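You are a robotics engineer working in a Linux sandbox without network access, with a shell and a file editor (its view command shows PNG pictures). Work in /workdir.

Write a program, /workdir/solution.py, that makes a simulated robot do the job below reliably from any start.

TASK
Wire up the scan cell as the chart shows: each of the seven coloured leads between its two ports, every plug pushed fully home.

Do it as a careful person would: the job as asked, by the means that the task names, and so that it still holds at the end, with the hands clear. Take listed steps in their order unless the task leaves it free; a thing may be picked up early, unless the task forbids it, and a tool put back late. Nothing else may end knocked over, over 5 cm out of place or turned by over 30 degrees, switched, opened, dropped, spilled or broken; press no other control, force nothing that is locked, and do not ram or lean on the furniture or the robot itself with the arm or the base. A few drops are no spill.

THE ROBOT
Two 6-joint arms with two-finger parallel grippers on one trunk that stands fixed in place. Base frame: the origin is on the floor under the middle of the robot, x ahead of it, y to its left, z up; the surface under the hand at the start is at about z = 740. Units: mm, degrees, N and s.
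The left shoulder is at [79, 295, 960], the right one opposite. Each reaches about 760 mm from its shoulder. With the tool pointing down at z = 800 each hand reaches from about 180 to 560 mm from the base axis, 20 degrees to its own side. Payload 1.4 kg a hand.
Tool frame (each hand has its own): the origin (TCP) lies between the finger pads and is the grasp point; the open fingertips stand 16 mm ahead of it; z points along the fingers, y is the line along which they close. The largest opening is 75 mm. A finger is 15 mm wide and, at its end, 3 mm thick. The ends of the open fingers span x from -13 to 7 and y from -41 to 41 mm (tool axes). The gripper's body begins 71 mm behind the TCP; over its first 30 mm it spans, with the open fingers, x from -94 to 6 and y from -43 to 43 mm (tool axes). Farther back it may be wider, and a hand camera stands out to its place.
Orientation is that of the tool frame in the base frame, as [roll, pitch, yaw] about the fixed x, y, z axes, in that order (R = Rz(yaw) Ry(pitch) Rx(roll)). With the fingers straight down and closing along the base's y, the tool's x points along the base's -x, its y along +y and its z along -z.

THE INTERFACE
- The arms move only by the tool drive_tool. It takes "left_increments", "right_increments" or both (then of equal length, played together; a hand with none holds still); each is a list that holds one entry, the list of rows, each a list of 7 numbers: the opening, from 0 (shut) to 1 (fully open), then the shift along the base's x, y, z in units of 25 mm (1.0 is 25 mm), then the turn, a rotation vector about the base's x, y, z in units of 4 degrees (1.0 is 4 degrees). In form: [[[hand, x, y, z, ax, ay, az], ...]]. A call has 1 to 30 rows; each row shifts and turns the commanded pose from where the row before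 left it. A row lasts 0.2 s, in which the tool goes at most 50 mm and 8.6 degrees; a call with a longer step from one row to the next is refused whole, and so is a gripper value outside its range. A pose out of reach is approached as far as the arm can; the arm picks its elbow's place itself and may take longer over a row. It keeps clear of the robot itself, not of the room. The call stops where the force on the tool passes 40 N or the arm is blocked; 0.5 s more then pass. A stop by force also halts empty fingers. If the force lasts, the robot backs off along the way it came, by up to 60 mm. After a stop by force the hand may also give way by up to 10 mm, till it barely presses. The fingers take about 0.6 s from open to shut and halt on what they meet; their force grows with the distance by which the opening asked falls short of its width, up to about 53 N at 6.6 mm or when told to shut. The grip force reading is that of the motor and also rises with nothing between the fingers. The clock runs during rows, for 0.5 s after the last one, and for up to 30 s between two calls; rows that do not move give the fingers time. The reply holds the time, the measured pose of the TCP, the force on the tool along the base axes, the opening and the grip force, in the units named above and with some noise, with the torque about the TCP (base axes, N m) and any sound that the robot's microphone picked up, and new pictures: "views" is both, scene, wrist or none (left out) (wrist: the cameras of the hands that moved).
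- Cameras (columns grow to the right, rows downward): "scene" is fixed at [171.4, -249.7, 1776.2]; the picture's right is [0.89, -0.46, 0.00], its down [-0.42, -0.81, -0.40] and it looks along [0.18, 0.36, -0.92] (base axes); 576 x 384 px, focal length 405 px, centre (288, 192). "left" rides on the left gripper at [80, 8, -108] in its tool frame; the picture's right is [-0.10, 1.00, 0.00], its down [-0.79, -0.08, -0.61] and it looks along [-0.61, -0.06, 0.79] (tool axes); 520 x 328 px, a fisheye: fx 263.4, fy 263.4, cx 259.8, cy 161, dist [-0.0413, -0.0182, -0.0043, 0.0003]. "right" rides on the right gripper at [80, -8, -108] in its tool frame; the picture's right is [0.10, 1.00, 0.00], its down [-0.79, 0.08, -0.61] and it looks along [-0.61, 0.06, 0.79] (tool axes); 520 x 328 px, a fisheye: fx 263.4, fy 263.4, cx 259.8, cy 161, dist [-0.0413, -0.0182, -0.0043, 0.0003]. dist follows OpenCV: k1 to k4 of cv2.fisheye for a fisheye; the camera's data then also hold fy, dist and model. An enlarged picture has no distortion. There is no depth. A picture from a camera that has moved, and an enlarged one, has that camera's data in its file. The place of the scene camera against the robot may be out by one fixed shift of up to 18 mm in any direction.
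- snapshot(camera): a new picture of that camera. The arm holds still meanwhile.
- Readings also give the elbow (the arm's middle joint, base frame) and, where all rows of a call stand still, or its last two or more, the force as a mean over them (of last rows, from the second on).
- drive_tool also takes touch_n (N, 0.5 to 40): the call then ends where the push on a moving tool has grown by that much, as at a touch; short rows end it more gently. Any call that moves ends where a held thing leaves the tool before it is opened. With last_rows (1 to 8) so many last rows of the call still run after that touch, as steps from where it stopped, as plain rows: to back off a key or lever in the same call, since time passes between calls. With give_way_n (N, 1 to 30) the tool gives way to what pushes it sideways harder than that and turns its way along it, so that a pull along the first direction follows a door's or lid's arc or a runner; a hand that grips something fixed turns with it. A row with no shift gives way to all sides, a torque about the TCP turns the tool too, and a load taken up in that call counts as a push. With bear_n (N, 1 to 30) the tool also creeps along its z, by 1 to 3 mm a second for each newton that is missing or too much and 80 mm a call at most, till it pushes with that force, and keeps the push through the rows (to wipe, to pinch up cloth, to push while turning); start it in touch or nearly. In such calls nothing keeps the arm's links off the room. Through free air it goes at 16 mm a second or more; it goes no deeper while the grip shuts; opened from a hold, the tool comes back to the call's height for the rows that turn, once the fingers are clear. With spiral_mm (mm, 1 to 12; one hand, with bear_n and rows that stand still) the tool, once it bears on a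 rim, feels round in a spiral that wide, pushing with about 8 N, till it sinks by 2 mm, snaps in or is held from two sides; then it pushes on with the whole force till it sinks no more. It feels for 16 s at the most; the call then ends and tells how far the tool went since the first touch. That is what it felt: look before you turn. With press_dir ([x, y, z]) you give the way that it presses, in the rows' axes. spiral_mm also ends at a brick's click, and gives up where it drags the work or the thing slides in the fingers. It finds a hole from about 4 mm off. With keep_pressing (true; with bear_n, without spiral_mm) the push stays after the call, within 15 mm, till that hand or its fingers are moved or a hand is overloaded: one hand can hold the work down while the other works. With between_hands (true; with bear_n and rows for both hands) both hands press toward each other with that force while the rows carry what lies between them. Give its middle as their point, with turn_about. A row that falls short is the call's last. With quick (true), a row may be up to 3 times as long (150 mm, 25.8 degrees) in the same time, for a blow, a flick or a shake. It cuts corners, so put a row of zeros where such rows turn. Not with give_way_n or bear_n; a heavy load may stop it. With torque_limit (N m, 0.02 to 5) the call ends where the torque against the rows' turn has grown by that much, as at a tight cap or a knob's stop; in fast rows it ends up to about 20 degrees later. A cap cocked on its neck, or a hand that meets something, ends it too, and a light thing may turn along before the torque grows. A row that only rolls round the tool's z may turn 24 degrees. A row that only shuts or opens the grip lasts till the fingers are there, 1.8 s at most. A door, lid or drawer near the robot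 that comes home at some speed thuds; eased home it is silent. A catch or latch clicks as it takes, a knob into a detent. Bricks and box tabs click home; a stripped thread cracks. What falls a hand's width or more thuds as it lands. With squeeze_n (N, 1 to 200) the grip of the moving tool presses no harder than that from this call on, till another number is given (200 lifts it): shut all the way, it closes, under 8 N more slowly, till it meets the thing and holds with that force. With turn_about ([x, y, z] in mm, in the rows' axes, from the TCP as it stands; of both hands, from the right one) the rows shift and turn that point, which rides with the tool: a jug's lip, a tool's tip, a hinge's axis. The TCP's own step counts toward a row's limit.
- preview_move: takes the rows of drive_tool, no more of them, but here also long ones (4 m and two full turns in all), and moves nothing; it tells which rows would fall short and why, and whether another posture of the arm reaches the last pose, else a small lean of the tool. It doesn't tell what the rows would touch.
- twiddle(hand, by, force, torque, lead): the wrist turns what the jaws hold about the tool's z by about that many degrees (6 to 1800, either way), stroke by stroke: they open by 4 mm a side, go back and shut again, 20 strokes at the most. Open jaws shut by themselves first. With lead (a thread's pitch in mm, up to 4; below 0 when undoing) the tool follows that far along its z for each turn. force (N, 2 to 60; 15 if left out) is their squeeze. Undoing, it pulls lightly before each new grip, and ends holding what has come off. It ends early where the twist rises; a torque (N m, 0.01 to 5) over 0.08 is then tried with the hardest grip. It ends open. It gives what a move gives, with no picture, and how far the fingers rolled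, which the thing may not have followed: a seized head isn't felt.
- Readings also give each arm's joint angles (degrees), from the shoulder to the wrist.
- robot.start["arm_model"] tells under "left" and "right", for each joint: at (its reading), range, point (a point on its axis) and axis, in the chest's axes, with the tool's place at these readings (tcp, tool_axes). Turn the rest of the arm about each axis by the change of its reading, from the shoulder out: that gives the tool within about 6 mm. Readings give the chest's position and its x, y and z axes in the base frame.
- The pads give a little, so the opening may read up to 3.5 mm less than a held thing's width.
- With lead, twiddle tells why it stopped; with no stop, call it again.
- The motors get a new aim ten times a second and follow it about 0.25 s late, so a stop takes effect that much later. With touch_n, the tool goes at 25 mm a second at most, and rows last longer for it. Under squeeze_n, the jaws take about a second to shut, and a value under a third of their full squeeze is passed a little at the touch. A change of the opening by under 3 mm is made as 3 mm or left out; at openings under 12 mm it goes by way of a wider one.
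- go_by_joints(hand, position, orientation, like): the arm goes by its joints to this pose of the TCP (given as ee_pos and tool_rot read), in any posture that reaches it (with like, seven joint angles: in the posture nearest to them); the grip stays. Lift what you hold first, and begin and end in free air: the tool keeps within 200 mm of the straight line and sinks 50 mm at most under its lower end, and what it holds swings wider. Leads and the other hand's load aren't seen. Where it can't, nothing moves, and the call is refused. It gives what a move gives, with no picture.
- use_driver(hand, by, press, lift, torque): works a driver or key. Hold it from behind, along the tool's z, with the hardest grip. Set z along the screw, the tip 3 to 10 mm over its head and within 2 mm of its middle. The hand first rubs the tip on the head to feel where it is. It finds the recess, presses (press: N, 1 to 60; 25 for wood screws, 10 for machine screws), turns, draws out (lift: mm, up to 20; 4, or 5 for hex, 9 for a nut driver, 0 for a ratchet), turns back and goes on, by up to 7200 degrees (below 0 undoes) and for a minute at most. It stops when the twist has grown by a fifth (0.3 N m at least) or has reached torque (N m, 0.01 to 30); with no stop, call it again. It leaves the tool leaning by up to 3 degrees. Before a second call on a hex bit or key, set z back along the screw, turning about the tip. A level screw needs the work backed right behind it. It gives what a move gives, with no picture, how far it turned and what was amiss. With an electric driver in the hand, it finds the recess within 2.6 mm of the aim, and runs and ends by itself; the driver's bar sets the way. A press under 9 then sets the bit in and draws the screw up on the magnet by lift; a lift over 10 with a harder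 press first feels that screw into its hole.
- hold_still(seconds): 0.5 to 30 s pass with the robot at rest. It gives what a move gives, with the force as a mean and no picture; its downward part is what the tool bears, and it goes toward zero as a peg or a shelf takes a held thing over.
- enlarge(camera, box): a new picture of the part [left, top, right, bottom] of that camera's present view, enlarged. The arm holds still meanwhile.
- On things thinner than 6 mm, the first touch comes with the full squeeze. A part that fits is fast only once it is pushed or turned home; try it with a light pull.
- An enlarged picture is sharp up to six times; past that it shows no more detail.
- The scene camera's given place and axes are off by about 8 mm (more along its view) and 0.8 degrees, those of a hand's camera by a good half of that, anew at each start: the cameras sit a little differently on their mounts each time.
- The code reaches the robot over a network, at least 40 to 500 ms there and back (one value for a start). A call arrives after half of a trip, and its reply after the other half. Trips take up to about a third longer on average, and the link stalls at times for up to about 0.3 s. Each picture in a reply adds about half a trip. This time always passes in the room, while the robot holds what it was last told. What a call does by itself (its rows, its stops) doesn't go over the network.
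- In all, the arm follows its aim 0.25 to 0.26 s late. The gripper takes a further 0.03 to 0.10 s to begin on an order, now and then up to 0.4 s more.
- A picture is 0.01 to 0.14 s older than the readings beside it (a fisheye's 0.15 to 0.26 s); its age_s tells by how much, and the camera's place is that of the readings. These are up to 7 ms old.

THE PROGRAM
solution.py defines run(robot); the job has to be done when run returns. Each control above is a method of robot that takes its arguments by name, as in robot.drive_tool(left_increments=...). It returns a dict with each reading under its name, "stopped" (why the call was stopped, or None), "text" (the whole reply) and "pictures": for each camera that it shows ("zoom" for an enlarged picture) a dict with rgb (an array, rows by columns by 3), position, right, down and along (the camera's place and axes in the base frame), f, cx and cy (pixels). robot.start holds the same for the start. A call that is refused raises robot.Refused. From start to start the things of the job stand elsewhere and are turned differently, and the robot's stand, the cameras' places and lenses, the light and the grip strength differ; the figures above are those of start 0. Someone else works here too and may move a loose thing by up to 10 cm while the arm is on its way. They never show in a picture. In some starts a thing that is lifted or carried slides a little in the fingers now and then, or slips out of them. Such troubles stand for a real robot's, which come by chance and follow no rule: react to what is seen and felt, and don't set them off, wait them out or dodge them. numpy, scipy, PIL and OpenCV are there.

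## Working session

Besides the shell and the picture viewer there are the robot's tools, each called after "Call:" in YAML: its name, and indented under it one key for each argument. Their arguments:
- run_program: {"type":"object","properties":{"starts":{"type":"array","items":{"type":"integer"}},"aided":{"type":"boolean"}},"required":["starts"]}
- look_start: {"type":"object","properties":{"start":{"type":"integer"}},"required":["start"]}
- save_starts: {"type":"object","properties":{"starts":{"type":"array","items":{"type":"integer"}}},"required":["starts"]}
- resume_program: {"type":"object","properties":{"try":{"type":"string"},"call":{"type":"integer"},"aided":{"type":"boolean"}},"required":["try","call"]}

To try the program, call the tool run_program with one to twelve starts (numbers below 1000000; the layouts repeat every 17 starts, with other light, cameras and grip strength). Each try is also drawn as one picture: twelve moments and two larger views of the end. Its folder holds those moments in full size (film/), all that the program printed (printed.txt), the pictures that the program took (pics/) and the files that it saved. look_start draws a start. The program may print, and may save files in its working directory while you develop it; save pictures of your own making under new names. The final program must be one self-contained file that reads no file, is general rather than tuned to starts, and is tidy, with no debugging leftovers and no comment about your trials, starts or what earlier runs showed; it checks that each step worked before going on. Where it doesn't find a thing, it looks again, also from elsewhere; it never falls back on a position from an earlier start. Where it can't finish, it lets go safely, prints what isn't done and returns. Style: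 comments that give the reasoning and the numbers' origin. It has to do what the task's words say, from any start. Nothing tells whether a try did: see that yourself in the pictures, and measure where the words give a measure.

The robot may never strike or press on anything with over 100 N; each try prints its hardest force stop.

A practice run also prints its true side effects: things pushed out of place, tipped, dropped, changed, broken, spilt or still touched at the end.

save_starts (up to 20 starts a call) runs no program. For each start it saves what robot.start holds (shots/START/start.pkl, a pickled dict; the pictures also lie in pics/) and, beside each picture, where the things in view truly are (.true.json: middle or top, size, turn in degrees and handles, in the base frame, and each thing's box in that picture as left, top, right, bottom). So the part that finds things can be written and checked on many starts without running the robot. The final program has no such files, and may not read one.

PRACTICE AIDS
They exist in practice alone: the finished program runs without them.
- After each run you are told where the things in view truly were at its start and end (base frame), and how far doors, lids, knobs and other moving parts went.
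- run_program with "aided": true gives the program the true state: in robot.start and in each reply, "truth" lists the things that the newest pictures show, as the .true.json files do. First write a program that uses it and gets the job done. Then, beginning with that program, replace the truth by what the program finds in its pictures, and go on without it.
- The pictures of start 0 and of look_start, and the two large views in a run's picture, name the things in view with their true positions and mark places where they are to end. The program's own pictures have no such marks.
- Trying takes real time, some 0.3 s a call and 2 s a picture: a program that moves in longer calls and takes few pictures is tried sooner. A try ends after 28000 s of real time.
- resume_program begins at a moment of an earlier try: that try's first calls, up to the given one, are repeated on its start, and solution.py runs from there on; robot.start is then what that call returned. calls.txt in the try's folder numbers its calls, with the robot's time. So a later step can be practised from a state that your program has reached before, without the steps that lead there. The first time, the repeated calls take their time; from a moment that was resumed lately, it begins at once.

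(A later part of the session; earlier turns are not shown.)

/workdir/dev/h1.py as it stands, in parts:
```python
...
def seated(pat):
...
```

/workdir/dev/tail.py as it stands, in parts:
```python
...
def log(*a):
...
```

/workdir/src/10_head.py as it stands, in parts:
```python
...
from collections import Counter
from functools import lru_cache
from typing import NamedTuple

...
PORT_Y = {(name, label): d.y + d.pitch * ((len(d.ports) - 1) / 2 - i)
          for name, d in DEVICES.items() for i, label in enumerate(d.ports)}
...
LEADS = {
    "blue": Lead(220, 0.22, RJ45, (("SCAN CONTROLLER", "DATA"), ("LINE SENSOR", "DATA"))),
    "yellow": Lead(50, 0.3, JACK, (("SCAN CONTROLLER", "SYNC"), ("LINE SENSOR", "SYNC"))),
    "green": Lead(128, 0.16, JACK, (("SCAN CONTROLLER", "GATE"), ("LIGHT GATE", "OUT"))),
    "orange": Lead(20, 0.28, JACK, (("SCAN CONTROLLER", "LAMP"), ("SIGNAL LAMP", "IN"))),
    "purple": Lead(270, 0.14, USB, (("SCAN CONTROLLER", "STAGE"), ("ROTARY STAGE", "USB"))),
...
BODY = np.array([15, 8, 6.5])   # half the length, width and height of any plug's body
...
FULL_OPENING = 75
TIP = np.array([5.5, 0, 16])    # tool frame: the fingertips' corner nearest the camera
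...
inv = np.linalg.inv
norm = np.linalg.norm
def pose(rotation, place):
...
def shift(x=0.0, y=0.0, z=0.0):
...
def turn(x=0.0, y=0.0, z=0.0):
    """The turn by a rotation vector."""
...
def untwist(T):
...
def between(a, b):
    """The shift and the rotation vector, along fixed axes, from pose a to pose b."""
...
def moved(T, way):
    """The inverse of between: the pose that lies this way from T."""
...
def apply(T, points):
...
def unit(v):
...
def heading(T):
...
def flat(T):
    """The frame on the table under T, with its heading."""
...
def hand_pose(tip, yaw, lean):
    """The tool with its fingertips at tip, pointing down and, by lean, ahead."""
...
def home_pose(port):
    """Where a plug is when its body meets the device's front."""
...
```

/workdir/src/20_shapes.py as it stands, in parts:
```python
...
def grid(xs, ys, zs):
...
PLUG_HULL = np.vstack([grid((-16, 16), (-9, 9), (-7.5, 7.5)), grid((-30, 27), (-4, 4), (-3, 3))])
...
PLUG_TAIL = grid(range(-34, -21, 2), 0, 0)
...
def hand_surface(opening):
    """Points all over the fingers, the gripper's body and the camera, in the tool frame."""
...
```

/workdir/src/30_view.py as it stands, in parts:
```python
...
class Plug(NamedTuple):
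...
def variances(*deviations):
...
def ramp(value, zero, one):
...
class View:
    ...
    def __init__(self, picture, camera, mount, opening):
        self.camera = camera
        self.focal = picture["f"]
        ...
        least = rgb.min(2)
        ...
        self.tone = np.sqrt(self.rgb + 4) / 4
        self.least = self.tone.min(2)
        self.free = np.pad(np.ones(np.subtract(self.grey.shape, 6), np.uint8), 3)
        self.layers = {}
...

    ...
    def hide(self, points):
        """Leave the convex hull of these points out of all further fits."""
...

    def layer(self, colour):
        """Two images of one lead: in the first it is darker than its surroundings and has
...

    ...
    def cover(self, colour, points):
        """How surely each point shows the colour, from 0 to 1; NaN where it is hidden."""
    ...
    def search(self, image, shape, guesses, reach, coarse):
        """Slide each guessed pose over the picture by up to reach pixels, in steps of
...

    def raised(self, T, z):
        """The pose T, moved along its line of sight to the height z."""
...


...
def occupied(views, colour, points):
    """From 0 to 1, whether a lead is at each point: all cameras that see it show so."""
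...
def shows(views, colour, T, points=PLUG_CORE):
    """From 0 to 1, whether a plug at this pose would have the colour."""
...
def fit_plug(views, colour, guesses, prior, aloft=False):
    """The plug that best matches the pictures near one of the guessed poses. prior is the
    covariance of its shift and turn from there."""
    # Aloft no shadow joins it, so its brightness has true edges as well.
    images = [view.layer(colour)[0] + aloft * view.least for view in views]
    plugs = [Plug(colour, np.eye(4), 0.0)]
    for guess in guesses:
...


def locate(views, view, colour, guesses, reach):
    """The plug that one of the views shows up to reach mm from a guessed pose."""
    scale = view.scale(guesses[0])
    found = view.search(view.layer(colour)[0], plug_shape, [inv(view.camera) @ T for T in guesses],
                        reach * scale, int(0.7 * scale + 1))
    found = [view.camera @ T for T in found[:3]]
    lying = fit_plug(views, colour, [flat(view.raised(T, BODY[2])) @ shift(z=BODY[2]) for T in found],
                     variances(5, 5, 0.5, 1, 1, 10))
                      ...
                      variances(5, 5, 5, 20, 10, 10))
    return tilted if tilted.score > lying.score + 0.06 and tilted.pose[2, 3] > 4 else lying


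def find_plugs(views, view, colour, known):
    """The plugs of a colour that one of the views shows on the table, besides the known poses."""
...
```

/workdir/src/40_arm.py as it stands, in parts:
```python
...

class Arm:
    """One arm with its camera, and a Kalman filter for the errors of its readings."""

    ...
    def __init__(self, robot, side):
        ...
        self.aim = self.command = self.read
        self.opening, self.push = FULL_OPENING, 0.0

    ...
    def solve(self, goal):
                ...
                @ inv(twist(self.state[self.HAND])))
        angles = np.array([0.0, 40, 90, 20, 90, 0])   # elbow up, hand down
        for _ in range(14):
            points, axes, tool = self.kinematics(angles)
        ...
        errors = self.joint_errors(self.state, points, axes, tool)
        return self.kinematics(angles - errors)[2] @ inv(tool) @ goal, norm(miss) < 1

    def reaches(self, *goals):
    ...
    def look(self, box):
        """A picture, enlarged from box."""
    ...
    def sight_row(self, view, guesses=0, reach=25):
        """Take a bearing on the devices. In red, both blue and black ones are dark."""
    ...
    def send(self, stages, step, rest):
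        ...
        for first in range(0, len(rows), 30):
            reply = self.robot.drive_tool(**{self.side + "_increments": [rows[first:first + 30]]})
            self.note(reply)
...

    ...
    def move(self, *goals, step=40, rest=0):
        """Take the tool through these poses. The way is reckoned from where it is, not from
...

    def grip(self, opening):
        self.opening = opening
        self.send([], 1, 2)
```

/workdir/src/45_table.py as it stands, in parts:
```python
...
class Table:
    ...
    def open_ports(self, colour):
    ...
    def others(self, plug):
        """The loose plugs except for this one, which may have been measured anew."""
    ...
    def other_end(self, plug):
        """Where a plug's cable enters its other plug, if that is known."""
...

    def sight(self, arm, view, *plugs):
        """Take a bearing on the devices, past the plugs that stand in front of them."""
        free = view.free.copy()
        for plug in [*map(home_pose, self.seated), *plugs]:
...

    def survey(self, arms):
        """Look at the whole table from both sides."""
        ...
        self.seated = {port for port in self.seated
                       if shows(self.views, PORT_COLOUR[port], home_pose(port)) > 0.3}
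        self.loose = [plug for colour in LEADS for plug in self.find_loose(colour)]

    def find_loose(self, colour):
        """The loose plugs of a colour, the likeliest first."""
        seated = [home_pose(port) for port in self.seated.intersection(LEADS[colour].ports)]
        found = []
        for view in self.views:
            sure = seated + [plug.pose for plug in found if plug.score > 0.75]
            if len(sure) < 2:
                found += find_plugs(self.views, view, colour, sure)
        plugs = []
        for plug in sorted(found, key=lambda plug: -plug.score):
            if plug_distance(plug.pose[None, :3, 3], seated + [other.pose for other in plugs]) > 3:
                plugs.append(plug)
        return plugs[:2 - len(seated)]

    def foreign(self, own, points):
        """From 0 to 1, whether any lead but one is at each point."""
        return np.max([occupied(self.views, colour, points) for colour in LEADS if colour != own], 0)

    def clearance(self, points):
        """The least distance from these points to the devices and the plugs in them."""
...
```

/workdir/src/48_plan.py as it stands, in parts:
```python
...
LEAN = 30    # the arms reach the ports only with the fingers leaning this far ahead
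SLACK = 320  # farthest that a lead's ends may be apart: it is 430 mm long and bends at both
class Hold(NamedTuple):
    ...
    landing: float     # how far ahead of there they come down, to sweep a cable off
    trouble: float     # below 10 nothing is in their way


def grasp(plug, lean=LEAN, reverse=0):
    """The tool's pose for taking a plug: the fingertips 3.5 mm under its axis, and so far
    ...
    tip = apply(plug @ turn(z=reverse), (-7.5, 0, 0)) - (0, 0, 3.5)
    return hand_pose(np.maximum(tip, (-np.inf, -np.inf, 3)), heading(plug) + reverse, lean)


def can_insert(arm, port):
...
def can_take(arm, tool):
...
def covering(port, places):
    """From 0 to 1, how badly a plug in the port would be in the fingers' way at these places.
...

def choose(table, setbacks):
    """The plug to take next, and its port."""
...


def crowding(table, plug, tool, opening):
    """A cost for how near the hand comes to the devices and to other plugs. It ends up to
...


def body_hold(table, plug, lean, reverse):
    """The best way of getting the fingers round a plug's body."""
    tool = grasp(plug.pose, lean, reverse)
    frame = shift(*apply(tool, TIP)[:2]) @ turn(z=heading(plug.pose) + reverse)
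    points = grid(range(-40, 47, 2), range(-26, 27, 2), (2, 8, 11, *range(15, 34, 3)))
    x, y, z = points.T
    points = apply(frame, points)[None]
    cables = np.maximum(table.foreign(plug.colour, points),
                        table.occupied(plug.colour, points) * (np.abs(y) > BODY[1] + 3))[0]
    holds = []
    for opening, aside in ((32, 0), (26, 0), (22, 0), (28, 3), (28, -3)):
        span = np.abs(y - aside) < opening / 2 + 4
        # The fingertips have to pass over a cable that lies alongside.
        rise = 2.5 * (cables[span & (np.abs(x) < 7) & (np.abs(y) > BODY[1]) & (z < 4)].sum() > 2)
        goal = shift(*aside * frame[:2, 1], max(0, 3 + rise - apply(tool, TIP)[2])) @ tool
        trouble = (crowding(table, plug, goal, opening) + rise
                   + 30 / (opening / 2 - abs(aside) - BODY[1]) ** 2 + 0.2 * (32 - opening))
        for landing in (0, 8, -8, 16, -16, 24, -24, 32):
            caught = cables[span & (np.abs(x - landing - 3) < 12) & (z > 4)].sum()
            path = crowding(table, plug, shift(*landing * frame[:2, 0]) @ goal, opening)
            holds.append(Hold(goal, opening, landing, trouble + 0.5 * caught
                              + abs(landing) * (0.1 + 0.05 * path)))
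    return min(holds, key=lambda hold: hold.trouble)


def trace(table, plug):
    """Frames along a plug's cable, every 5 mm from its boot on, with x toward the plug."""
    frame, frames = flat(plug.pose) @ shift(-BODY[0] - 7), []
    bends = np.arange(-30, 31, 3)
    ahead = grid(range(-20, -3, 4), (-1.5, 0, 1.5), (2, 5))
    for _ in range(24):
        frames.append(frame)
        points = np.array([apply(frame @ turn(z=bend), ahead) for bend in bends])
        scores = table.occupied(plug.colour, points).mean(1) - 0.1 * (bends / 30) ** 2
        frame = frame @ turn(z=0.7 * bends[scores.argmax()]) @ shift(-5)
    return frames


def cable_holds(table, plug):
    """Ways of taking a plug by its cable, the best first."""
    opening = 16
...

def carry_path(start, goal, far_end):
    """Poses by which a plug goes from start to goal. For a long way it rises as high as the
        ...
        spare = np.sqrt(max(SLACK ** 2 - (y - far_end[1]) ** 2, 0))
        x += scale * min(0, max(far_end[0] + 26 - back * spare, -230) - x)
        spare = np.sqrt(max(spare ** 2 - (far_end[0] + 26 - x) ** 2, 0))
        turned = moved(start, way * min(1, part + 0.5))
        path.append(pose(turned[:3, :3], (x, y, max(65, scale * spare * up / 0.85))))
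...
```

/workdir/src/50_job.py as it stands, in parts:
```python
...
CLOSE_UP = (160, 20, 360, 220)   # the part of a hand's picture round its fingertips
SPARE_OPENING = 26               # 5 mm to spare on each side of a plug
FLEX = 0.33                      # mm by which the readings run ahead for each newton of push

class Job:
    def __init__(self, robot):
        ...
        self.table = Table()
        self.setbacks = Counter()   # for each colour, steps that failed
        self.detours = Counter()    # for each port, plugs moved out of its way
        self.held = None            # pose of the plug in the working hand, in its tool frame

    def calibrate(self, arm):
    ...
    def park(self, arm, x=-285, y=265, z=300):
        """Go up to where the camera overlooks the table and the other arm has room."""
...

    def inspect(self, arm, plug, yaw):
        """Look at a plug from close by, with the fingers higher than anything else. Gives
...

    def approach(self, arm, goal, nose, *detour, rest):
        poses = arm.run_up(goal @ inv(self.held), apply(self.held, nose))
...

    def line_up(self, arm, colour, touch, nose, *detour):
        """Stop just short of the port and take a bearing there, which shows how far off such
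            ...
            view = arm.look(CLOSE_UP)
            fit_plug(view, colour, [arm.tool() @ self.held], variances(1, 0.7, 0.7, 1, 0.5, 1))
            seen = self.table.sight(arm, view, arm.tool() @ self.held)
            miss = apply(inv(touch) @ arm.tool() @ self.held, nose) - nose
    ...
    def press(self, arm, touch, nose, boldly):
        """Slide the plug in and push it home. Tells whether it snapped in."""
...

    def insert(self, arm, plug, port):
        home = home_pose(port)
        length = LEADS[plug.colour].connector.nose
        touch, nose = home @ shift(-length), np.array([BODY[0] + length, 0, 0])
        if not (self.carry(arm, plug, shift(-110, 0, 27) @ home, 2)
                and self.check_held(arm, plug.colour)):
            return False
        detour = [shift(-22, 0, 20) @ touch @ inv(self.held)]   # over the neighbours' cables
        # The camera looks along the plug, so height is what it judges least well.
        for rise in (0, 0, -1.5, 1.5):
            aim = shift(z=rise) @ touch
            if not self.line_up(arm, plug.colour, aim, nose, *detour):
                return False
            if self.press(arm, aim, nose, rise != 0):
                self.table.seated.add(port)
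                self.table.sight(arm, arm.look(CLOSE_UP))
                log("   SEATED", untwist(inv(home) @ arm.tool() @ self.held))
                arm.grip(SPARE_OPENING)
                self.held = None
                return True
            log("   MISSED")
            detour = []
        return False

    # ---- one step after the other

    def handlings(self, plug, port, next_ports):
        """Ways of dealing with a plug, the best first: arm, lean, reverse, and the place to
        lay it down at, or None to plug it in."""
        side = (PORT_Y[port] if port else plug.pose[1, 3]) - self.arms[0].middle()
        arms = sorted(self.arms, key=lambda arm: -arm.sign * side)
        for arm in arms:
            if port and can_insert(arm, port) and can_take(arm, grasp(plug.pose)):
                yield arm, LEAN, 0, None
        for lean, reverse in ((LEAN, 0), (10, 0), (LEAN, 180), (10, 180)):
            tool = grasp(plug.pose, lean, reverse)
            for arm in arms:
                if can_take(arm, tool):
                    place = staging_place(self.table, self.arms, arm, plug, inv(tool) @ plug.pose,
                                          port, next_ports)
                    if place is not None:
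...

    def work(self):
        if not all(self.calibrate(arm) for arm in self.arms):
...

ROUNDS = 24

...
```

View /workdir/tmp/a.png

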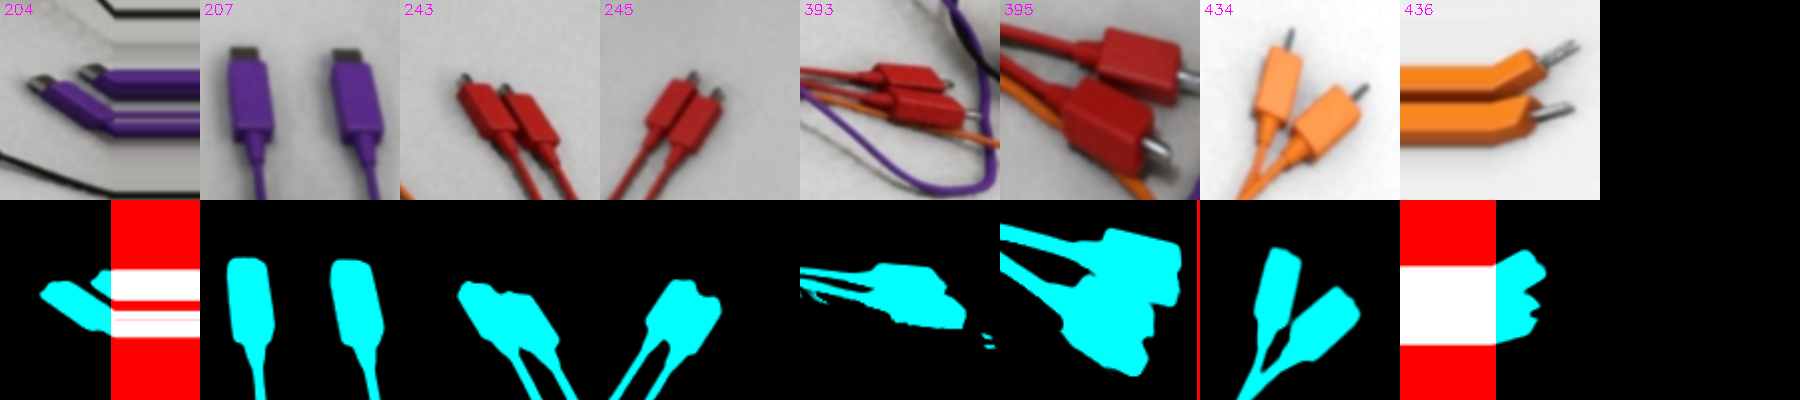

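```bash
cd /workdir && python3 - <<'E'
def sub(s,a,b):
    assert a in s,a
    return s.replace(a,b)
p='src/30_view.py'; s=open(p).read()
s=s[:s.index('def find_plugs')]+'''def find_plug(views, colour):
    """The likeliest plug of a colour, anywhere on the table."""
    xs, ys = range(-360, -2), range(-640, 580)
    plane = grid(xs, ys, BODY[2]).reshape(len(xs), len(ys), 3)
    best = Plug(colour, np.eye(4), 0.0)
    for view in views:
        # A body is 16 mm wide; a cable has 4, and two side by side have 8. Gaps of a cable's
        # width count half, as one may lie across the body.
        mask = np.uint8(view.cover(colour, plane) > 0.5)
        closed = cv2.morphologyEx(mask, cv2.MORPH_CLOSE, np.ones((7, 7)))
        depth = sum(cv2.distanceTransform(m, cv2.DIST_L2, 5) for m in (mask, closed)) / 2
        depth[cv2.dilate(depth, np.ones((41, 41))) > 21] = 0   # a device or the floor
        points, depth = plane[depth > 4.8], depth[depth > 4.8]
        for _ in range(4):
            if best.score > 0.75 or not depth.any():
                break
            middle = points[depth.argmax()]
            depth *= norm(points - middle, axis=1) > 16
            guesses = [shift(*middle) @ turn(z=yaw) for yaw in range(0, 360, 15)]
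            best = max(best, locate(views, view, colour, guesses, 16), key=lambda plug: plug.score)
    return best
'''
s=sub(s,'''    return tilted if tilted.score > lying.score + 0.06 and tilted.pose[2, 3] > 4 else lying
''','''    doubt = 0.05 + 0.008 * abs(tilted.pose[2, 3] - 8)   # the freer fit always matches a bit better
    return tilted if tilted.score - doubt > lying.score and tilted.pose[2, 3] > 4 else lying
''')
s=sub(s,'''    # Aloft no shadow joins it, so its brightness has true edges as well.
    images = [view.layer(colour)[0] + aloft * view.least for view in views]
''','''    # Aloft between the fingers its top is too dark to show colour, but no shadow joins it.
    images = [view.tone.min(2) if aloft else view.layer(colour)[0] for view in views]
''')
s=sub(s,"        self.least = self.tone.min(2)\n","")
s=sub(s,'''    def layer(self, colour):''','''    def without(self, poses):
        """A copy in which the plugs at these poses are hidden."""
        view = copy(self)
        view.free = self.free.copy()
        for T in poses:
            view.hide(apply(T, PLUG_HULL))
        return view

    def layer(self, colour):''')
s=sub(s,'''    scale = view.scale(guesses[0])
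    found = view.search(view.layer(colour)[0], plug_shape, [inv(view.camera) @ T for T in guesses],
                        reach * scale, int(0.7 * scale + 1))
    found = [view.camera @ T for T in found[:3]]
''','''    found = view.slide(view.layer(colour)[0], guesses, reach)[:3]
''')
s=sub(s,'''    def raised(self, T, z):''','''    def slide(self, image, guesses, reach):
        """The same as search for a plug, with poses in the cell frame and reach in mm."""
        scale = self.scale(guesses[0])
        found = self.search(image, plug_shape, inv(self.camera) @ guesses, reach * scale,
                            int(0.7 * scale + 1))
        return [self.camera @ T for T in found]

    def raised(self, T, z):''')
open(p,'w').write(s)
p='src/10_head.py'; s=open(p).read()
s=sub(s,"from functools import lru_cache\n","from copy import copy\nfrom functools import lru_cache\nfrom itertools import combinations, permutations\n")
open(p,'w').write(s)

p='src/40_arm.py'; s=open(p).read()
s=sub(s,'''        angles = np.array([0.0, 40, 90, 20, 90, 0])   # elbow up, hand down
''','''        # The arms stand on a platform that ends at x = 165, z = 850. Keep the camera and the
        # gripper 15 mm farther off it than where the robot refuses to go.
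        camera = (goal @ self.nominal_mount)[:3, 3]
        cramped = max(0, 235 - goal[0, 3], np.interp(camera[2], (900, 940), (205, 165)) - camera[0])
        goal = shift(cramped) @ goal
        angles = np.array([0.0, 40, 90, 20, 90, 0])   # elbow up, hand down
''')
s=sub(s,"@ goal, norm(miss) < 1","@ goal, norm(miss) + cramped < 1")
s=sub(s,"self.opening, self.push = FULL_OPENING, 0.0","self.opening, self.squeeze, self.push = FULL_OPENING, FIRM, 0.0")
s=sub(s,'''self.robot.drive_tool(**{self.side + "_increments": [rows[first:first + 30]]})''','''self.robot.drive_tool(**{self.side + "_increments": [rows[first:first + 30]]},
                                          squeeze_n=self.squeeze)''')
s=sub(s,'''    def grip(self, opening):
        self.opening = opening
''','''    def grip(self, opening, squeeze=FIRM):
        self.opening, self.squeeze = opening, squeeze
''')
s=sub(s,'''
class Arm:''','''
FIRM, GENTLE = 200, 10   # squeezes: no limit, and one that leaves a cable round


class Arm:''')
open(p,'w').write(s)

p='src/45_table.py'; s=open(p).read()
a=s.index('    def find_loose'); b=s.index('    def foreign')
s=s[:a]+'''    def find_loose(self, colour):
        """The loose plugs of a colour, the likeliest first."""
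        plugs = []
        for _ in self.open_ports(colour):
            plug = find_plug(self.views_without(colour, plugs), colour)
            if plug.score > 0.33:
                plugs.append(plug)
        return plugs

    def views_without(self, colour, plugs):
        """The views, with those of the seated and these plugs hidden that have the colour."""
        poses = [*(home_pose(port) for port in LEADS[colour].ports if port in self.seated),
                 *(plug.pose for plug in plugs if plug.colour == colour)]
        return [view.without(poses) for view in self.views]

'''+s[b:]
a=s.index('        free = view.free.copy()'); b=s.index('    def survey')
s=s[:a]+'''        found = arm.sight_row(view.without([*map(home_pose, self.seated), *plugs]))
        view.camera = arm.camera()
        return found

'''+s[b:]
s=sub(s,"home_pose(port)) > 0.3}","home_pose(port)) > 0.4}")
s=sub(s,'''    def sight(self''','''    def sight(self''')
open(p,'w').write(s)

p='src/48_plan.py'; s=open(p).read()
s=s.replace("table.occupied(plug","occupied(table.views, plug")
s=sub(s,'''    trouble: float     # below 10 nothing is in their way
''','''    crowding: float    # from 10 on, a device or another plug is in their way
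    clutter: float     # from 2 on, a cable is

    def trouble(self):
        return self.crowding + self.clutter
''')
s=sub(s,'''    return hand_pose(np.maximum(tip, (-np.inf, -np.inf, 3)), heading(plug) + reverse, lean)
''','''    # Follow the plug's slope, as far as the camera stays clear of the table.
    lean = min(lean + np.degrees(np.arcsin((plug @ turn(z=reverse))[2, 0])), 33)
    return hand_pose((*tip[:2], max(tip[2], 3)), heading(plug) + reverse, lean)
''')
a=s.index('def choose'); b=s.index('def crowding')
s=s[:a]+'''def burial(colour, plug):
    """A cost for wiring one lead while a plug of another still lies on the table."""
    ports, place = LEADS[colour].ports, plug.pose[:3, 3]
    low, high = sorted(PORT_Y[port] for port in ports)
    inside = ramp(min(place[1] - low, high - place[1]), -20, 50)
    # A plug with a long way to go would take along the cable that lies round it.
    way = max(abs(PORT_Y[port] - place[1]) for port in LEADS[plug.colour].ports)
    cost = inside * (1 + 7 * ramp(way, 200, 420)) + 2 * sum(covering(port, place) for port in ports)
    # A keyed plug should be disturbed least, as it must not roll over.
    return cost * (1 + LEADS[plug.colour].connector.keyed) + 0.1 * LEADS[plug.colour].connector.keyed


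def choose_lead(table, setbacks):
    """The lead that comes first in the order that buries the fewest plugs."""
    found = Counter(plug.colour for plug in table.loose)
    pairs = {(first, later): sum(burial(first, plug) for plug in table.loose if plug.colour == later)
             for first, later in permutations(found, 2)}

    def cost(order):
        # Finish one lead at a time, so that they lie in layers and don't tangle. Put off
        # one that keeps failing, or whose second plug is hidden.
        wanted = len(table.open_ports(order[0]))
        return (sum(pairs[pair] for pair in combinations(order, 2)) + 30 * wanted
                + 8 * max(0, setbacks[order[0]] - 2) + 10 * (wanted - found[order[0]]))

    return min(permutations(found), key=cost)[0]


def choose_plug(table, colour, whim):
    """The plug of a lead to take next, and its port. whim() is a random cost."""
    options = []
    for plug in (plug for plug in table.loose if plug.colour == colour):
        far_end, (_, y, z) = table.other_end(plug), plug.pose[:3, 3]
        # Rather take one that is free, lies on top and is seen well.
        ease = (0.3 * min(body_hold(table, plug, LEAN, 0).trouble(), 30)
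                - 4 * ramp(z, 8, 14) + 8 * ramp(plug.score, 0.7, 0.4))
        for port in table.open_ports(colour):
            # The loop is stiff. Unless the plug goes sideways, away from its twin, it drags
            # that along under the port; and so it does when the cable runs out.
            outward = (PORT_Y[port] - y) * np.sign(apply(plug.pose, (-26, 0, 0))[1] - far_end[1])
            drag = ramp(outward, 90, -30) + ramp(norm(far_end - home_pose(port)[:3, 3]), 250, 420)
            options.append((ease + 6 * drag + whim(), plug, port))
    return min(options, key=lambda option: option[0])[1:]


'''+s[b:]
a=s.index('def body_hold'); b=s.index('def carry_path')
s=s[:a]+'''def body_hold(table, plug, lean, reverse):
    """The best way of getting the fingers round a plug's body."""
    tool = grasp(plug.pose, lean, reverse)
    tip = apply(tool, TIP)
    frame = shift(*tip - (0, 0, 3)) @ turn(z=heading(plug.pose) + reverse)
    points = grid(range(-40, 47, 2), range(-26, 27, 2), (2, 5, 8, 11, *range(15, 34, 3)))
    x, y, z = points.T
    points = apply(frame, points)[None]
    cables = np.maximum(table.foreign(plug.colour, points),
                        occupied(table.views, plug.colour, points) * (np.abs(y) > BODY[1] + 3))[0]
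    holds = []
    for opening, aside in ((32, 0), (26, 0), (22, 0), (28, 3), (28, -3)):
        span = np.abs(y - aside) < opening / 2 + 4
        # The fingertips have to pass over a cable that lies alongside.
        rise = 2.5 * (cables[span & (np.abs(x) < 7) & (np.abs(y) > BODY[1]) & (z < 4)].sum() > 2)
        goal = shift(*aside * frame[:2, 1], rise) @ tool
        near = (crowding(table, plug, goal, opening) + rise
                + 30 / (opening / 2 - abs(aside) - BODY[1]) ** 2 + 0.2 * (32 - opening))
        for landing in (0, 8, -8, 16, -16, 24, -24, 32):
            caught = cables[span & (np.abs(x - landing - 3) < 12) & (z > 6)].sum()
            path = crowding(table, plug, shift(*landing * frame[:2, 0]) @ goal, opening)
            holds.append(Hold(goal, opening, landing, near + abs(landing) * (0.1 + 0.05 * path),
                              0.5 * caught))
    return min(holds, key=Hold.trouble)


def trace(table, plug):
    """Frames along a plug's cable, every 5 mm from its boot on, with x toward the plug."""
    frame = (flat(plug.pose) @ shift(z=plug.pose[2, 3])
             @ turn(y=-np.degrees(np.arcsin(plug.pose[2, 0]))) @ shift(-BODY[0] - 7))
    bends = grid(0, range(-20, 21, 10), range(-30, 31, 3))
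    ahead = grid(range(-20, -3, 4), (-1.5, 0, 1.5), 0)
    frames = []
    for _ in range(28):
        frames.append(frame)
        points = np.array([apply(frame @ turn(*bend), ahead) for bend in bends])
        # Where the pictures leave it open, a cable runs straight on and sinks to the table.
        scores = (occupied(table.views, plug.colour, points).mean(1)
                  - 0.1 * (norm(bends, axis=1) / 30) ** 2 - 0.02 * np.abs(points[:, 2, 2] - 2))
        frame = frame @ turn(*0.7 * bends[scores.argmax()]) @ shift(-5)
    return frames


def cable_holds(table, plug):
    """Ways of taking a plug by its cable. The nearer to the plug, the better it follows."""
    opening = 14
    points = grid(range(-12, 13, 2), range(-10, 11, 2), range(0, 31, 3))
    own = (np.abs(points[:, 1]) < 5) & (points[:, 2] < 20)
    holds = []
    for i, frame in enumerate(trace(table, plug)[2:]):
        x, y, z = frame[:3, 3]
        near = apply(flat(frame) @ shift(z=max(z - 3, 2)), points)[None]
        cable = occupied(table.views, plug.colour, near)[0]
        caught = np.maximum(table.foreign(plug.colour, near)[0], cable * ~own).sum()
        unseen = 10 * ramp(cable[own & (points[:, 2] < 9)].sum(), 15, 5)
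        for lean in (LEAN, 10, -10):
            tool = hand_pose((x, y, max(z - 5, 0.5) + 2 * (lean < 0)),
                             (heading(frame) + 90) % 180 - 90, lean)
            holds.append(Hold(tool, opening, 0, crowding(table, plug, tool, opening),
                              0.5 * caught + unseen + 0.4 * i + 0.03 * abs(lean - 10)))
    return holds


def place_costs(table, plug, poses):
    """How bad it would be to leave a plug at each of these poses."""
    places = poses[:, :3, 3]
    around = grid(range(-24, 17, 4), range(-20, 21, 4), (-4.5, 3.5, 9.5, 19.5))
    points = around @ poses[:, :3, :3].transpose(0, 2, 1) + places[:, None]
    costs = table.foreign(plug.colour, points) @ np.where(around[:, 2] < 0, 0.4, 1.0)
    for other in table.others(plug):
        along, aside, _ = apply(inv(flat(other.pose)), places).T
        if other.colour == plug.colour:
            # Its twin follows lengthwise; and laid across that, it would spring back onto it.
            aside *= np.sign((inv(flat(other.pose)) @ plug.pose)[1, 3])
            costs += 30 * ramp(aside, 50, 25) * ramp(aside, -140, -80)
        else:
            costs += 30 * ramp(np.hypot(along / 2, aside), 45, 25)
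    for port in PORT_Y:
        costs += (30 if port in table.seated else 2) * covering(port, places)
    # Keep off the devices and the robot's platform, and within the cable's length.
    costs += 0.5 * np.maximum(np.abs(places[:, 0] + 135) - 60, 0)
    return costs + 0.5 * np.maximum(norm(places - table.other_end(plug), axis=1) - SLACK + 20, 0)


def staging_place(table, arms, arm, plug, held, port):
    """Where an arm is to lay a plug down, so that one that reaches the port can take it."""
    takers = [other for other in arms if can_insert(other, port)]
    poses = np.array([shift(*spot) for spot in
                      grid(range(-190, -69, 20), range(-480, 380, 10), BODY[2])])
    ys = poses[:, 1, 3]
    # The arms reach 170 mm past the robot's middle at most: skip the rest unchecked.
    poses = poses[(arm.sign * (arm.middle() - ys) < 170)
                  & np.any([other.sign * (arm.middle() - ys) < 130 for other in takers], 0)]
    costs = (place_costs(table, plug, poses) + 0.02 * np.abs(poses[:, 1, 3] - PORT_Y[port])
             + 0.08 * norm((poses - plug.pose)[:, :2, 3], axis=1))
    poses = poses[np.argsort(costs)]
    for place in poses[:80]:
        # Once let go, the cable may turn the plug and draw it back a little.
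        if can_take(arm, place @ inv(held)) and any(
                can_take(other, grasp(place @ shift(y=-15 * other.sign) @ turn(z=25 * other.sign)))
                for other in takers):
            return place
    # The wrist can't turn it all the way at once: turn it as far as it goes.
    for yaw in np.sign(heading(plug.pose)) * np.arange(20, abs(heading(plug.pose)) - 20, 20):
        for place in poses[:8] @ turn(z=yaw):
            if can_take(arm, place @ inv(held)):
                return place
    return None


def way_out(table, arm, plug, tool, whim):
    """The shift by which a hand that has a plug, or its cable, brings it into the open."""
    ways = grid(range(-120, 121, 15), range(-120, 121, 15), 0)
    ways = ways[np.abs(norm(ways, axis=1) - 85) < 50]
    poses = np.array([shift(*way[:2], BODY[2]) @ flat(plug.pose) for way in ways])
    # By more than a stub of its cable, a plug can only be pulled.
    stub = (apply(tool, TIP) - plug.pose[:3, 3]) * (1, 1, 0)
    costs = (place_costs(table, plug, poses) + 0.04 * np.abs(norm(ways, axis=1) - 60)
             + 60 * ramp(norm(stub), 40, 100) * (1 - unit(ways) @ unit(stub))
             + [whim() for _ in ways])
    for way in ways[np.argsort(costs)][:60]:
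        end = shift(*way) @ tool
        if arm.reaches(end) and table.clearance(apply(end, hand_surface(16))) > 3:
            return way
    return None


'''+s[b:]
s=sub(s,"- back * spare, -230) - x)","- back * spare, -200) - x)")
s=sub(s,"turned = moved(start, way * min(1, part + 0.5))","turned = moved(start, way * min(1, part + 0.5))")
open(p,'w').write(s)

p='src/50_job.py'; s=open(p).read()
s=sub(s,'''        self.setbacks = Counter()   # for each colour, steps that failed
        self.detours = Counter()    # for each port, plugs moved out of its way
        self.held = None            # pose of the plug in the working hand, in its tool frame
''','''        self.colour = None          # of the lead in work
        self.held = None            # pose of its plug in the hand, in the tool frame
        self.setbacks = Counter()   # for each colour, steps since one of its plugs went in
        self.dice = np.random.default_rng(0)

    def whim(self):
        """A random cost that grows with the setbacks, so that nothing is tried over and over."""
        return self.dice.uniform(0, 4 * np.clip(self.setbacks[self.colour] - 1, 0, 5))
''')
a=s.index('    def inspect'); b=s.index('    def approach')
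s=s[:a]+'''    def inspect(self, arm, plug, lean, reverse):
        """Look at a plug from close by, with the fingers higher than anything else. Gives
        it as it is found, if it is still there."""
        hover = flat(plug.pose) @ turn(z=reverse) @ hand_pose((-25, 0, 70), 0, lean)
        arm.opening = SPARE_OPENING
        if not arm.move(shift(z=45) @ hover, hover, step=45, rest=2):
            return None
        view = arm.look((160, 0, 360, 200))
        self.table.sight(arm, view)
        self.table.views.append(view)
        views = self.table.views_without(plug.colour, self.table.others(plug))
        guesses = [plug.pose, *(flat(plug.pose) @ shift(z=BODY[2]) @ turn(z=yaw)
                                for yaw in (-12, 12, 180))]
        found = locate(views, views[-1], plug.colour, guesses, 12)
        log("   inspect", found.score, untwist(inv(flat(plug.pose)) @ found.pose))
        return found if found.score > 0.4 else None

    def close_on(self, arm, hold):
        """Bring the fingers down and shut them gently. Their place is corrected on the way,
        as it takes only 5 mm to set them down on the plug."""
        ahead = -unit(hold.tool[:3, 0] * (1, 1, 0))
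        landing = shift(*hold.landing * ahead) @ hold.tool
        arm.opening = hold.opening
        legs = [(20, shift(z=55) @ landing, shift(z=30) @ landing, shift(z=19) @ landing)]
        if hold.landing:
            legs.append((6, shift(z=4) @ landing))
        for step, *goals in legs + [(6, shift(z=1.5) @ hold.tool)]:
            if not arm.move(*goals, step=step):
                return False
            log("   leg", between(goals[-1], arm.tool()), arm.force)
        for _ in range(3):
            miss = arm.tip() - apply(hold.tool, TIP)
            if miss[2] > 6:   # the fingers stand on something
                return False
            if arm.force[2] > 8:   # they bear on the table: ease off
                miss[2] = -arm.force[2] / 10
            if abs(miss @ ahead) < 2.5 and abs(miss[2]) < 1.5:
                break
            arm.move(shift(*-0.8 * miss) @ arm.tool(), step=4)
            log("   fix", between(hold.tool, arm.tool()), arm.force)
        # A firm squeeze would crush a cable that is caught beside the plug onto the finger.
        arm.grip(0, GENTLE)
        log("   gentle", arm.width)
        return True

    def pick(self, arm, plug, hold):
        """Take a plug by its body and draw it out from under whatever lies on its nose. Tells
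        whether the hand has it, and nothing else."""
        if not (self.close_on(arm, hold) and 11.5 < arm.width < 23):
            arm.grip(hold.opening)
            return False
        # Shutting centres the plug between the pads and squares it to them.
        tool = arm.tool()
        seen = inv(tool) @ plug.pose
        along, across = unit(seen[:3, 0] * (1, 0, 1)), np.array([0, -np.sign(seen[0, 0]), 0])
        self.held = pose(np.c_[along, across, np.cross(along, across)], seen[:3, 3] * (1, 0, 1))
        if arm.width > 2 * BODY[1] + 0.5:
            return False
        arm.grip(0)
        back = -flat(plug.pose)[:3, 0]
        return (arm.move(*(shift(*far * back + (0, 0, high)) @ tool
                           for far, high in ((12, 5), (30, 10), (35, 55))), step=15, rest=2)
                and not self.has_captive(arm, plug.colour))

    def has_captive(self, arm, colour):
        """Whether another lead runs between the fingers, over the plug. Unlike what is seen
        through that gap, it stays there when the hand is tipped."""
        suspects = [other for other in LEADS if other != colour]
        for pitch in (0, 20):
            if pitch and suspects:
                arm.move(arm.tool() @ turn(y=pitch), rest=2)
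            if suspects:
                plug = arm.tool() @ self.held
                view = arm.look(CLOSE_UP).without([plug])
                gap = grid(range(-5, 16, 4), range(-6, 7, 2), range(9, 22, 2))
                log("   captive", pitch, {other: round(float(shows([view], other, plug, gap)), 2) for other in suspects})
                suspects = [other for other in suspects if shows([view], other, plug, gap) > 0.08]
        return bool(suspects)

    def carry(self, arm, plug, goal, rest=0):
        path = carry_path(arm.tool() @ self.held, goal, self.table.other_end(plug))
        tools = [T @ inv(self.held) for T in path]
        return arm.move(*filter(arm.reaches, tools[:-1]), tools[-1], rest=rest) and arm.width > 10

    def put_down(self, arm, place):
        tool = place @ inv(self.held)
        if arm.move(shift(z=12) @ tool, step=15):
            arm.move(shift(z=2) @ tool, step=5)
        arm.grip(SPARE_OPENING)
        self.held = None

    def set_aside(self, arm):
        """Lay the plug in the hand down in the open, to be taken anew."""
        plug = Plug(self.colour, arm.tool() @ self.held, 1.0)
        way = way_out(self.table, arm, plug, arm.tool(), self.whim)
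        log("   ASIDE", way)
        place = shift(*(-40, 0) if way is None else way[:2], BODY[2]) @ flat(plug.pose)
        if arm.move(shift(z=max(0, 25 - plug.pose[2, 3])) @ arm.tool(),
                    shift(z=max(plug.pose[2, 3], 25) - BODY[2]) @ place @ inv(self.held), step=15):
            self.put_down(arm, place)

    def tow(self, plug, limit):
        """Draw a plug into the open by its cable, if there is a hold with less trouble than
        limit. Tells whether there was."""
        arms = sorted(self.arms, key=lambda arm: (arm.tip()[2] > 200,
                                                  arm.sign * (arm.middle() - plug.pose[1, 3])))
        holds = [hold for hold in cable_holds(self.table, plug)
                 if hold.crowding < 15 and hold.trouble() < limit]
        for hold in sorted(holds, key=lambda hold: hold.trouble() + self.whim())[:20]:
            for arm in (arm for arm in arms if can_take(arm, hold.tool)):
                way = way_out(self.table, arm, plug, hold.tool, self.whim)
                if way is None:
                    continue
                log("TOW", arm.side[0], hold.trouble(), apply(hold.tool, TIP), way)
                if arm is not arms[0]:
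                    self.park(arms[0])
                if arm.move(shift(z=75) @ hold.tool) and self.close_on(arm, hold) and arm.width > 1:
                    tool = arm.tool()
                    arm.move(*(shift(*part * way + (0, 0, high)) @ tool
                               for part, high in ((0.15, 14), (0.9, 14), (1, 4))), step=15)
                arm.grip(hold.opening)
                return True
        return False

    # ---- plugging in

    def check_held(self, arm, colour):
        """Measure how the plug sits in the hand, as it may have slid or tipped. Tells whether
        it can be pushed home like that."""
        view = arm.look(CLOSE_UP)
        roll = turn(x=90 * (arm.width < NARROW))
        expected = arm.tool() @ self.held @ roll
        plug = fit_plug([view], colour, [expected], variances(1.2, 1, 1, 1.5, 1.5, 1.5), aloft=True)
        guesses = [arm.tool() @ self.held @ shift(slide) @ turn(y=pitch) @ roll
                   for slide in (0, -7, 7) for pitch in (0, -8, 8, -16, 16)]
        slid = fit_plug([view], colour, view.slide(view.tone.min(2), guesses, 10)[:6],
                        variances(4, 2, 2, 2, 3, 3), aloft=True)
        log("   heldfits", plug.score, slid.score, untwist(inv(expected) @ slid.pose))
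        if slid.score > plug.score + 0.08:
            plug = slid
        log("   held", plug.score, untwist(inv(expected) @ plug.pose))
        if plug.score < 0.35 or shows([view], colour, plug.pose, PLUG_TAIL) < 0.3:
            return False
        self.held = inv(arm.tool()) @ plug.pose @ inv(roll)
        # Held farther back it would tip under the push; farther ahead, the fingers would
        # meet the device first.
        return -12.5 < apply(inv(self.held), TIP)[0] < -3

'''+s[b:]
s=sub(s,'''            fit_plug(view, colour, [arm.tool() @ self.held], variances(1, 0.7, 0.7, 1, 0.5, 1))
''','')
s=sub(s,"def line_up(self, arm, colour, touch","def line_up(self, arm, touch")
s=sub(s,"FLEX = 0.33  ","NARROW = 13.5                    # the opening reads 15 on a plug, and 12 if it lies on its side\nFLEX = 0.33  ")
a=s.index('    def insert'); b=s.index('    def work')
s=s[:a]+'''    def insert(self, arm, plug, port):
        home = home_pose(port)
        length = LEADS[plug.colour].connector.nose
        touch, nose = home @ shift(-length), np.array([BODY[0] + length, 0, 0])
        # Tipped down, the plug is seen against the table. Against a device its far end is lost.
        show = shift(-110, 0, 30) @ home @ turn(y=20)
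        if not self.carry(arm, plug, show, rest=2):
            return
        # The camera looks along the plug, so height is what it judges least well.
        for rise in (0, 0, 1.5, -1.5):
            aim = shift(z=rise) @ touch
            if not (self.check_held(arm, plug.colour)
                    and self.line_up(arm, aim, nose, shift(-22, 0, 20) @ aim @ inv(self.held))):
                return
            if self.press(arm, aim, nose, rise != 0):
                log("   SEATED", untwist(inv(home) @ arm.tool() @ self.held))
                arm.grip(SPARE_OPENING)
                self.table.seated.add(port)
                self.held, self.setbacks[plug.colour] = None, 0
                return
            log("   MISSED")
            if not arm.move(shift(-25, 0, 20) @ aim @ inv(self.held), show @ inv(self.held), rest=2):
                return

    # ---- one step after the other

    def handlings(self, plug, port):
        """Ways of dealing with a plug, the best first: arm, lean, reverse, and the place to
        lay it down at, or None to plug it in."""
        arms = sorted(self.arms, key=lambda arm: arm.sign * (arm.middle() - PORT_Y[port]))
        for arm in arms:
            if can_insert(arm, port) and can_take(arm, grasp(plug.pose)):
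                yield arm, LEAN, 0, None
        for reverse in (0, 180):
            for lean in (LEAN, 10, -10):
                tool = grasp(plug.pose, lean, reverse)
                held = inv(grasp(shift(z=BODY[2]), lean, reverse)) @ shift(z=BODY[2])
                for arm in (arm for arm in arms if can_take(arm, tool)):
                    place = staging_place(self.table, self.arms, arm, plug, held, port)
                    if place is not None:
                        yield arm, lean, reverse, place

    def advance(self, plug, port):
        """Plug a plug in, or else bring it to where that can be done."""
        for arm, lean, reverse, place in self.handlings(plug, port):
            if self.table.clearance(apply(grasp(plug.pose, lean, reverse), hand_surface(22))) > 2:
                break
        else:
            self.tow(plug, np.inf)
            return
        log("DIRECT" if place is None else "RELAY", arm.side, lean, reverse, place is None or untwist(place)[[0, 1, 5]])
        found = self.inspect(arm, plug, lean, reverse)
        if found is None or abs(heading(inv(flat(plug.pose)) @ found.pose)) > 30:
            if self.setbacks[plug.colour] > 2:   # it hasn't just been moved, but is hard to make out
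                self.tow(found or plug, np.inf)
            return
        hold = body_hold(self.table, found, lean, reverse)
        log("   hold", hold.opening, hold.landing, hold.trouble(), hold.clutter)
        # Cables give way to the fingers, so they are put up with if need be.
        blocked = hold.crowding > 12
        if (self.tow(found, 30 * blocked + hold.clutter - 12 + self.whim() - self.whim())
                or hold.crowding > 30):
            return
        self.table.loose = self.table.others(found) + [found]
        if not self.pick(arm, found, hold):
            return
        if place is None:
            self.insert(arm, found, port)
        elif self.carry(arm, found, place @ shift(-15, 0, 45)):
            self.put_down(arm, place)

    def withdraw(self):
        """Lay down whatever a hand still holds, and park it."""
        for arm in self.arms:
            if arm.opening == 0 and arm.width > 10 and self.held is not None:
                self.set_aside(arm)
            if arm.opening == 0:
                arm.grip(SPARE_OPENING)
            if arm.tip()[2] < 280 or abs(arm.tip()[1] + 40) < 240 or arm.tip()[0] > -260:
                self.park(arm)
        self.held = None

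    def step(self):
        self.colour = choose_lead(self.table, self.setbacks)
        plug, port = choose_plug(self.table, self.colour, self.whim)
        log("CHOSE", plug.colour, untwist(flat(plug.pose)), port)
        self.setbacks[self.colour] += 1
        self.advance(plug, port)
        self.withdraw()

'''+s[b:]
s=sub(s,"ROUNDS = 24","ROUNDS = 27")
open(p,'w').write(s)
E
sed -n 1,32p src/45_table.py
```

```text
# ---------------------------------------------------------------- the table

class Table:
    """What is known of the leads."""

    def __init__(self):
        self.seated = set()   # ports whose plug is home
        self.loose = []       # the other plugs, as last seen
        self.views = []       # pictures since anything was last moved

    def open_ports(self, colour):
        return [port for port in LEADS[colour].ports if port not in self.seated]

    def others(self, plug):
        """The loose plugs except for this one, which may have been measured anew."""
        itself = min(self.loose, key=lambda other: norm((other.pose - plug.pose)[:2, 3])
                     + 1e3 * (other.colour != plug.colour))
        return [other for other in self.loose if other is not itself]

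    def other_end(self, plug):
        """Where a plug's cable enters its other plug, if that is known."""
        ends = [*(home_pose(port) for port in self.seated if PORT_COLOUR[port] == plug.colour),
                *(other.pose for other in self.others(plug) if other.colour == plug.colour),
                plug.pose]
        return apply(ends[0], (-BODY[0] - BOOT, 0, 0))

    def sight(self, arm, view, *plugs):
        """Take a bearing on the devices, past the plugs that stand in front of them."""
        found = arm.sight_row(view.without([*map(home_pose, self.seated), *plugs]))
        view.camera = arm.camera()
        return found
```

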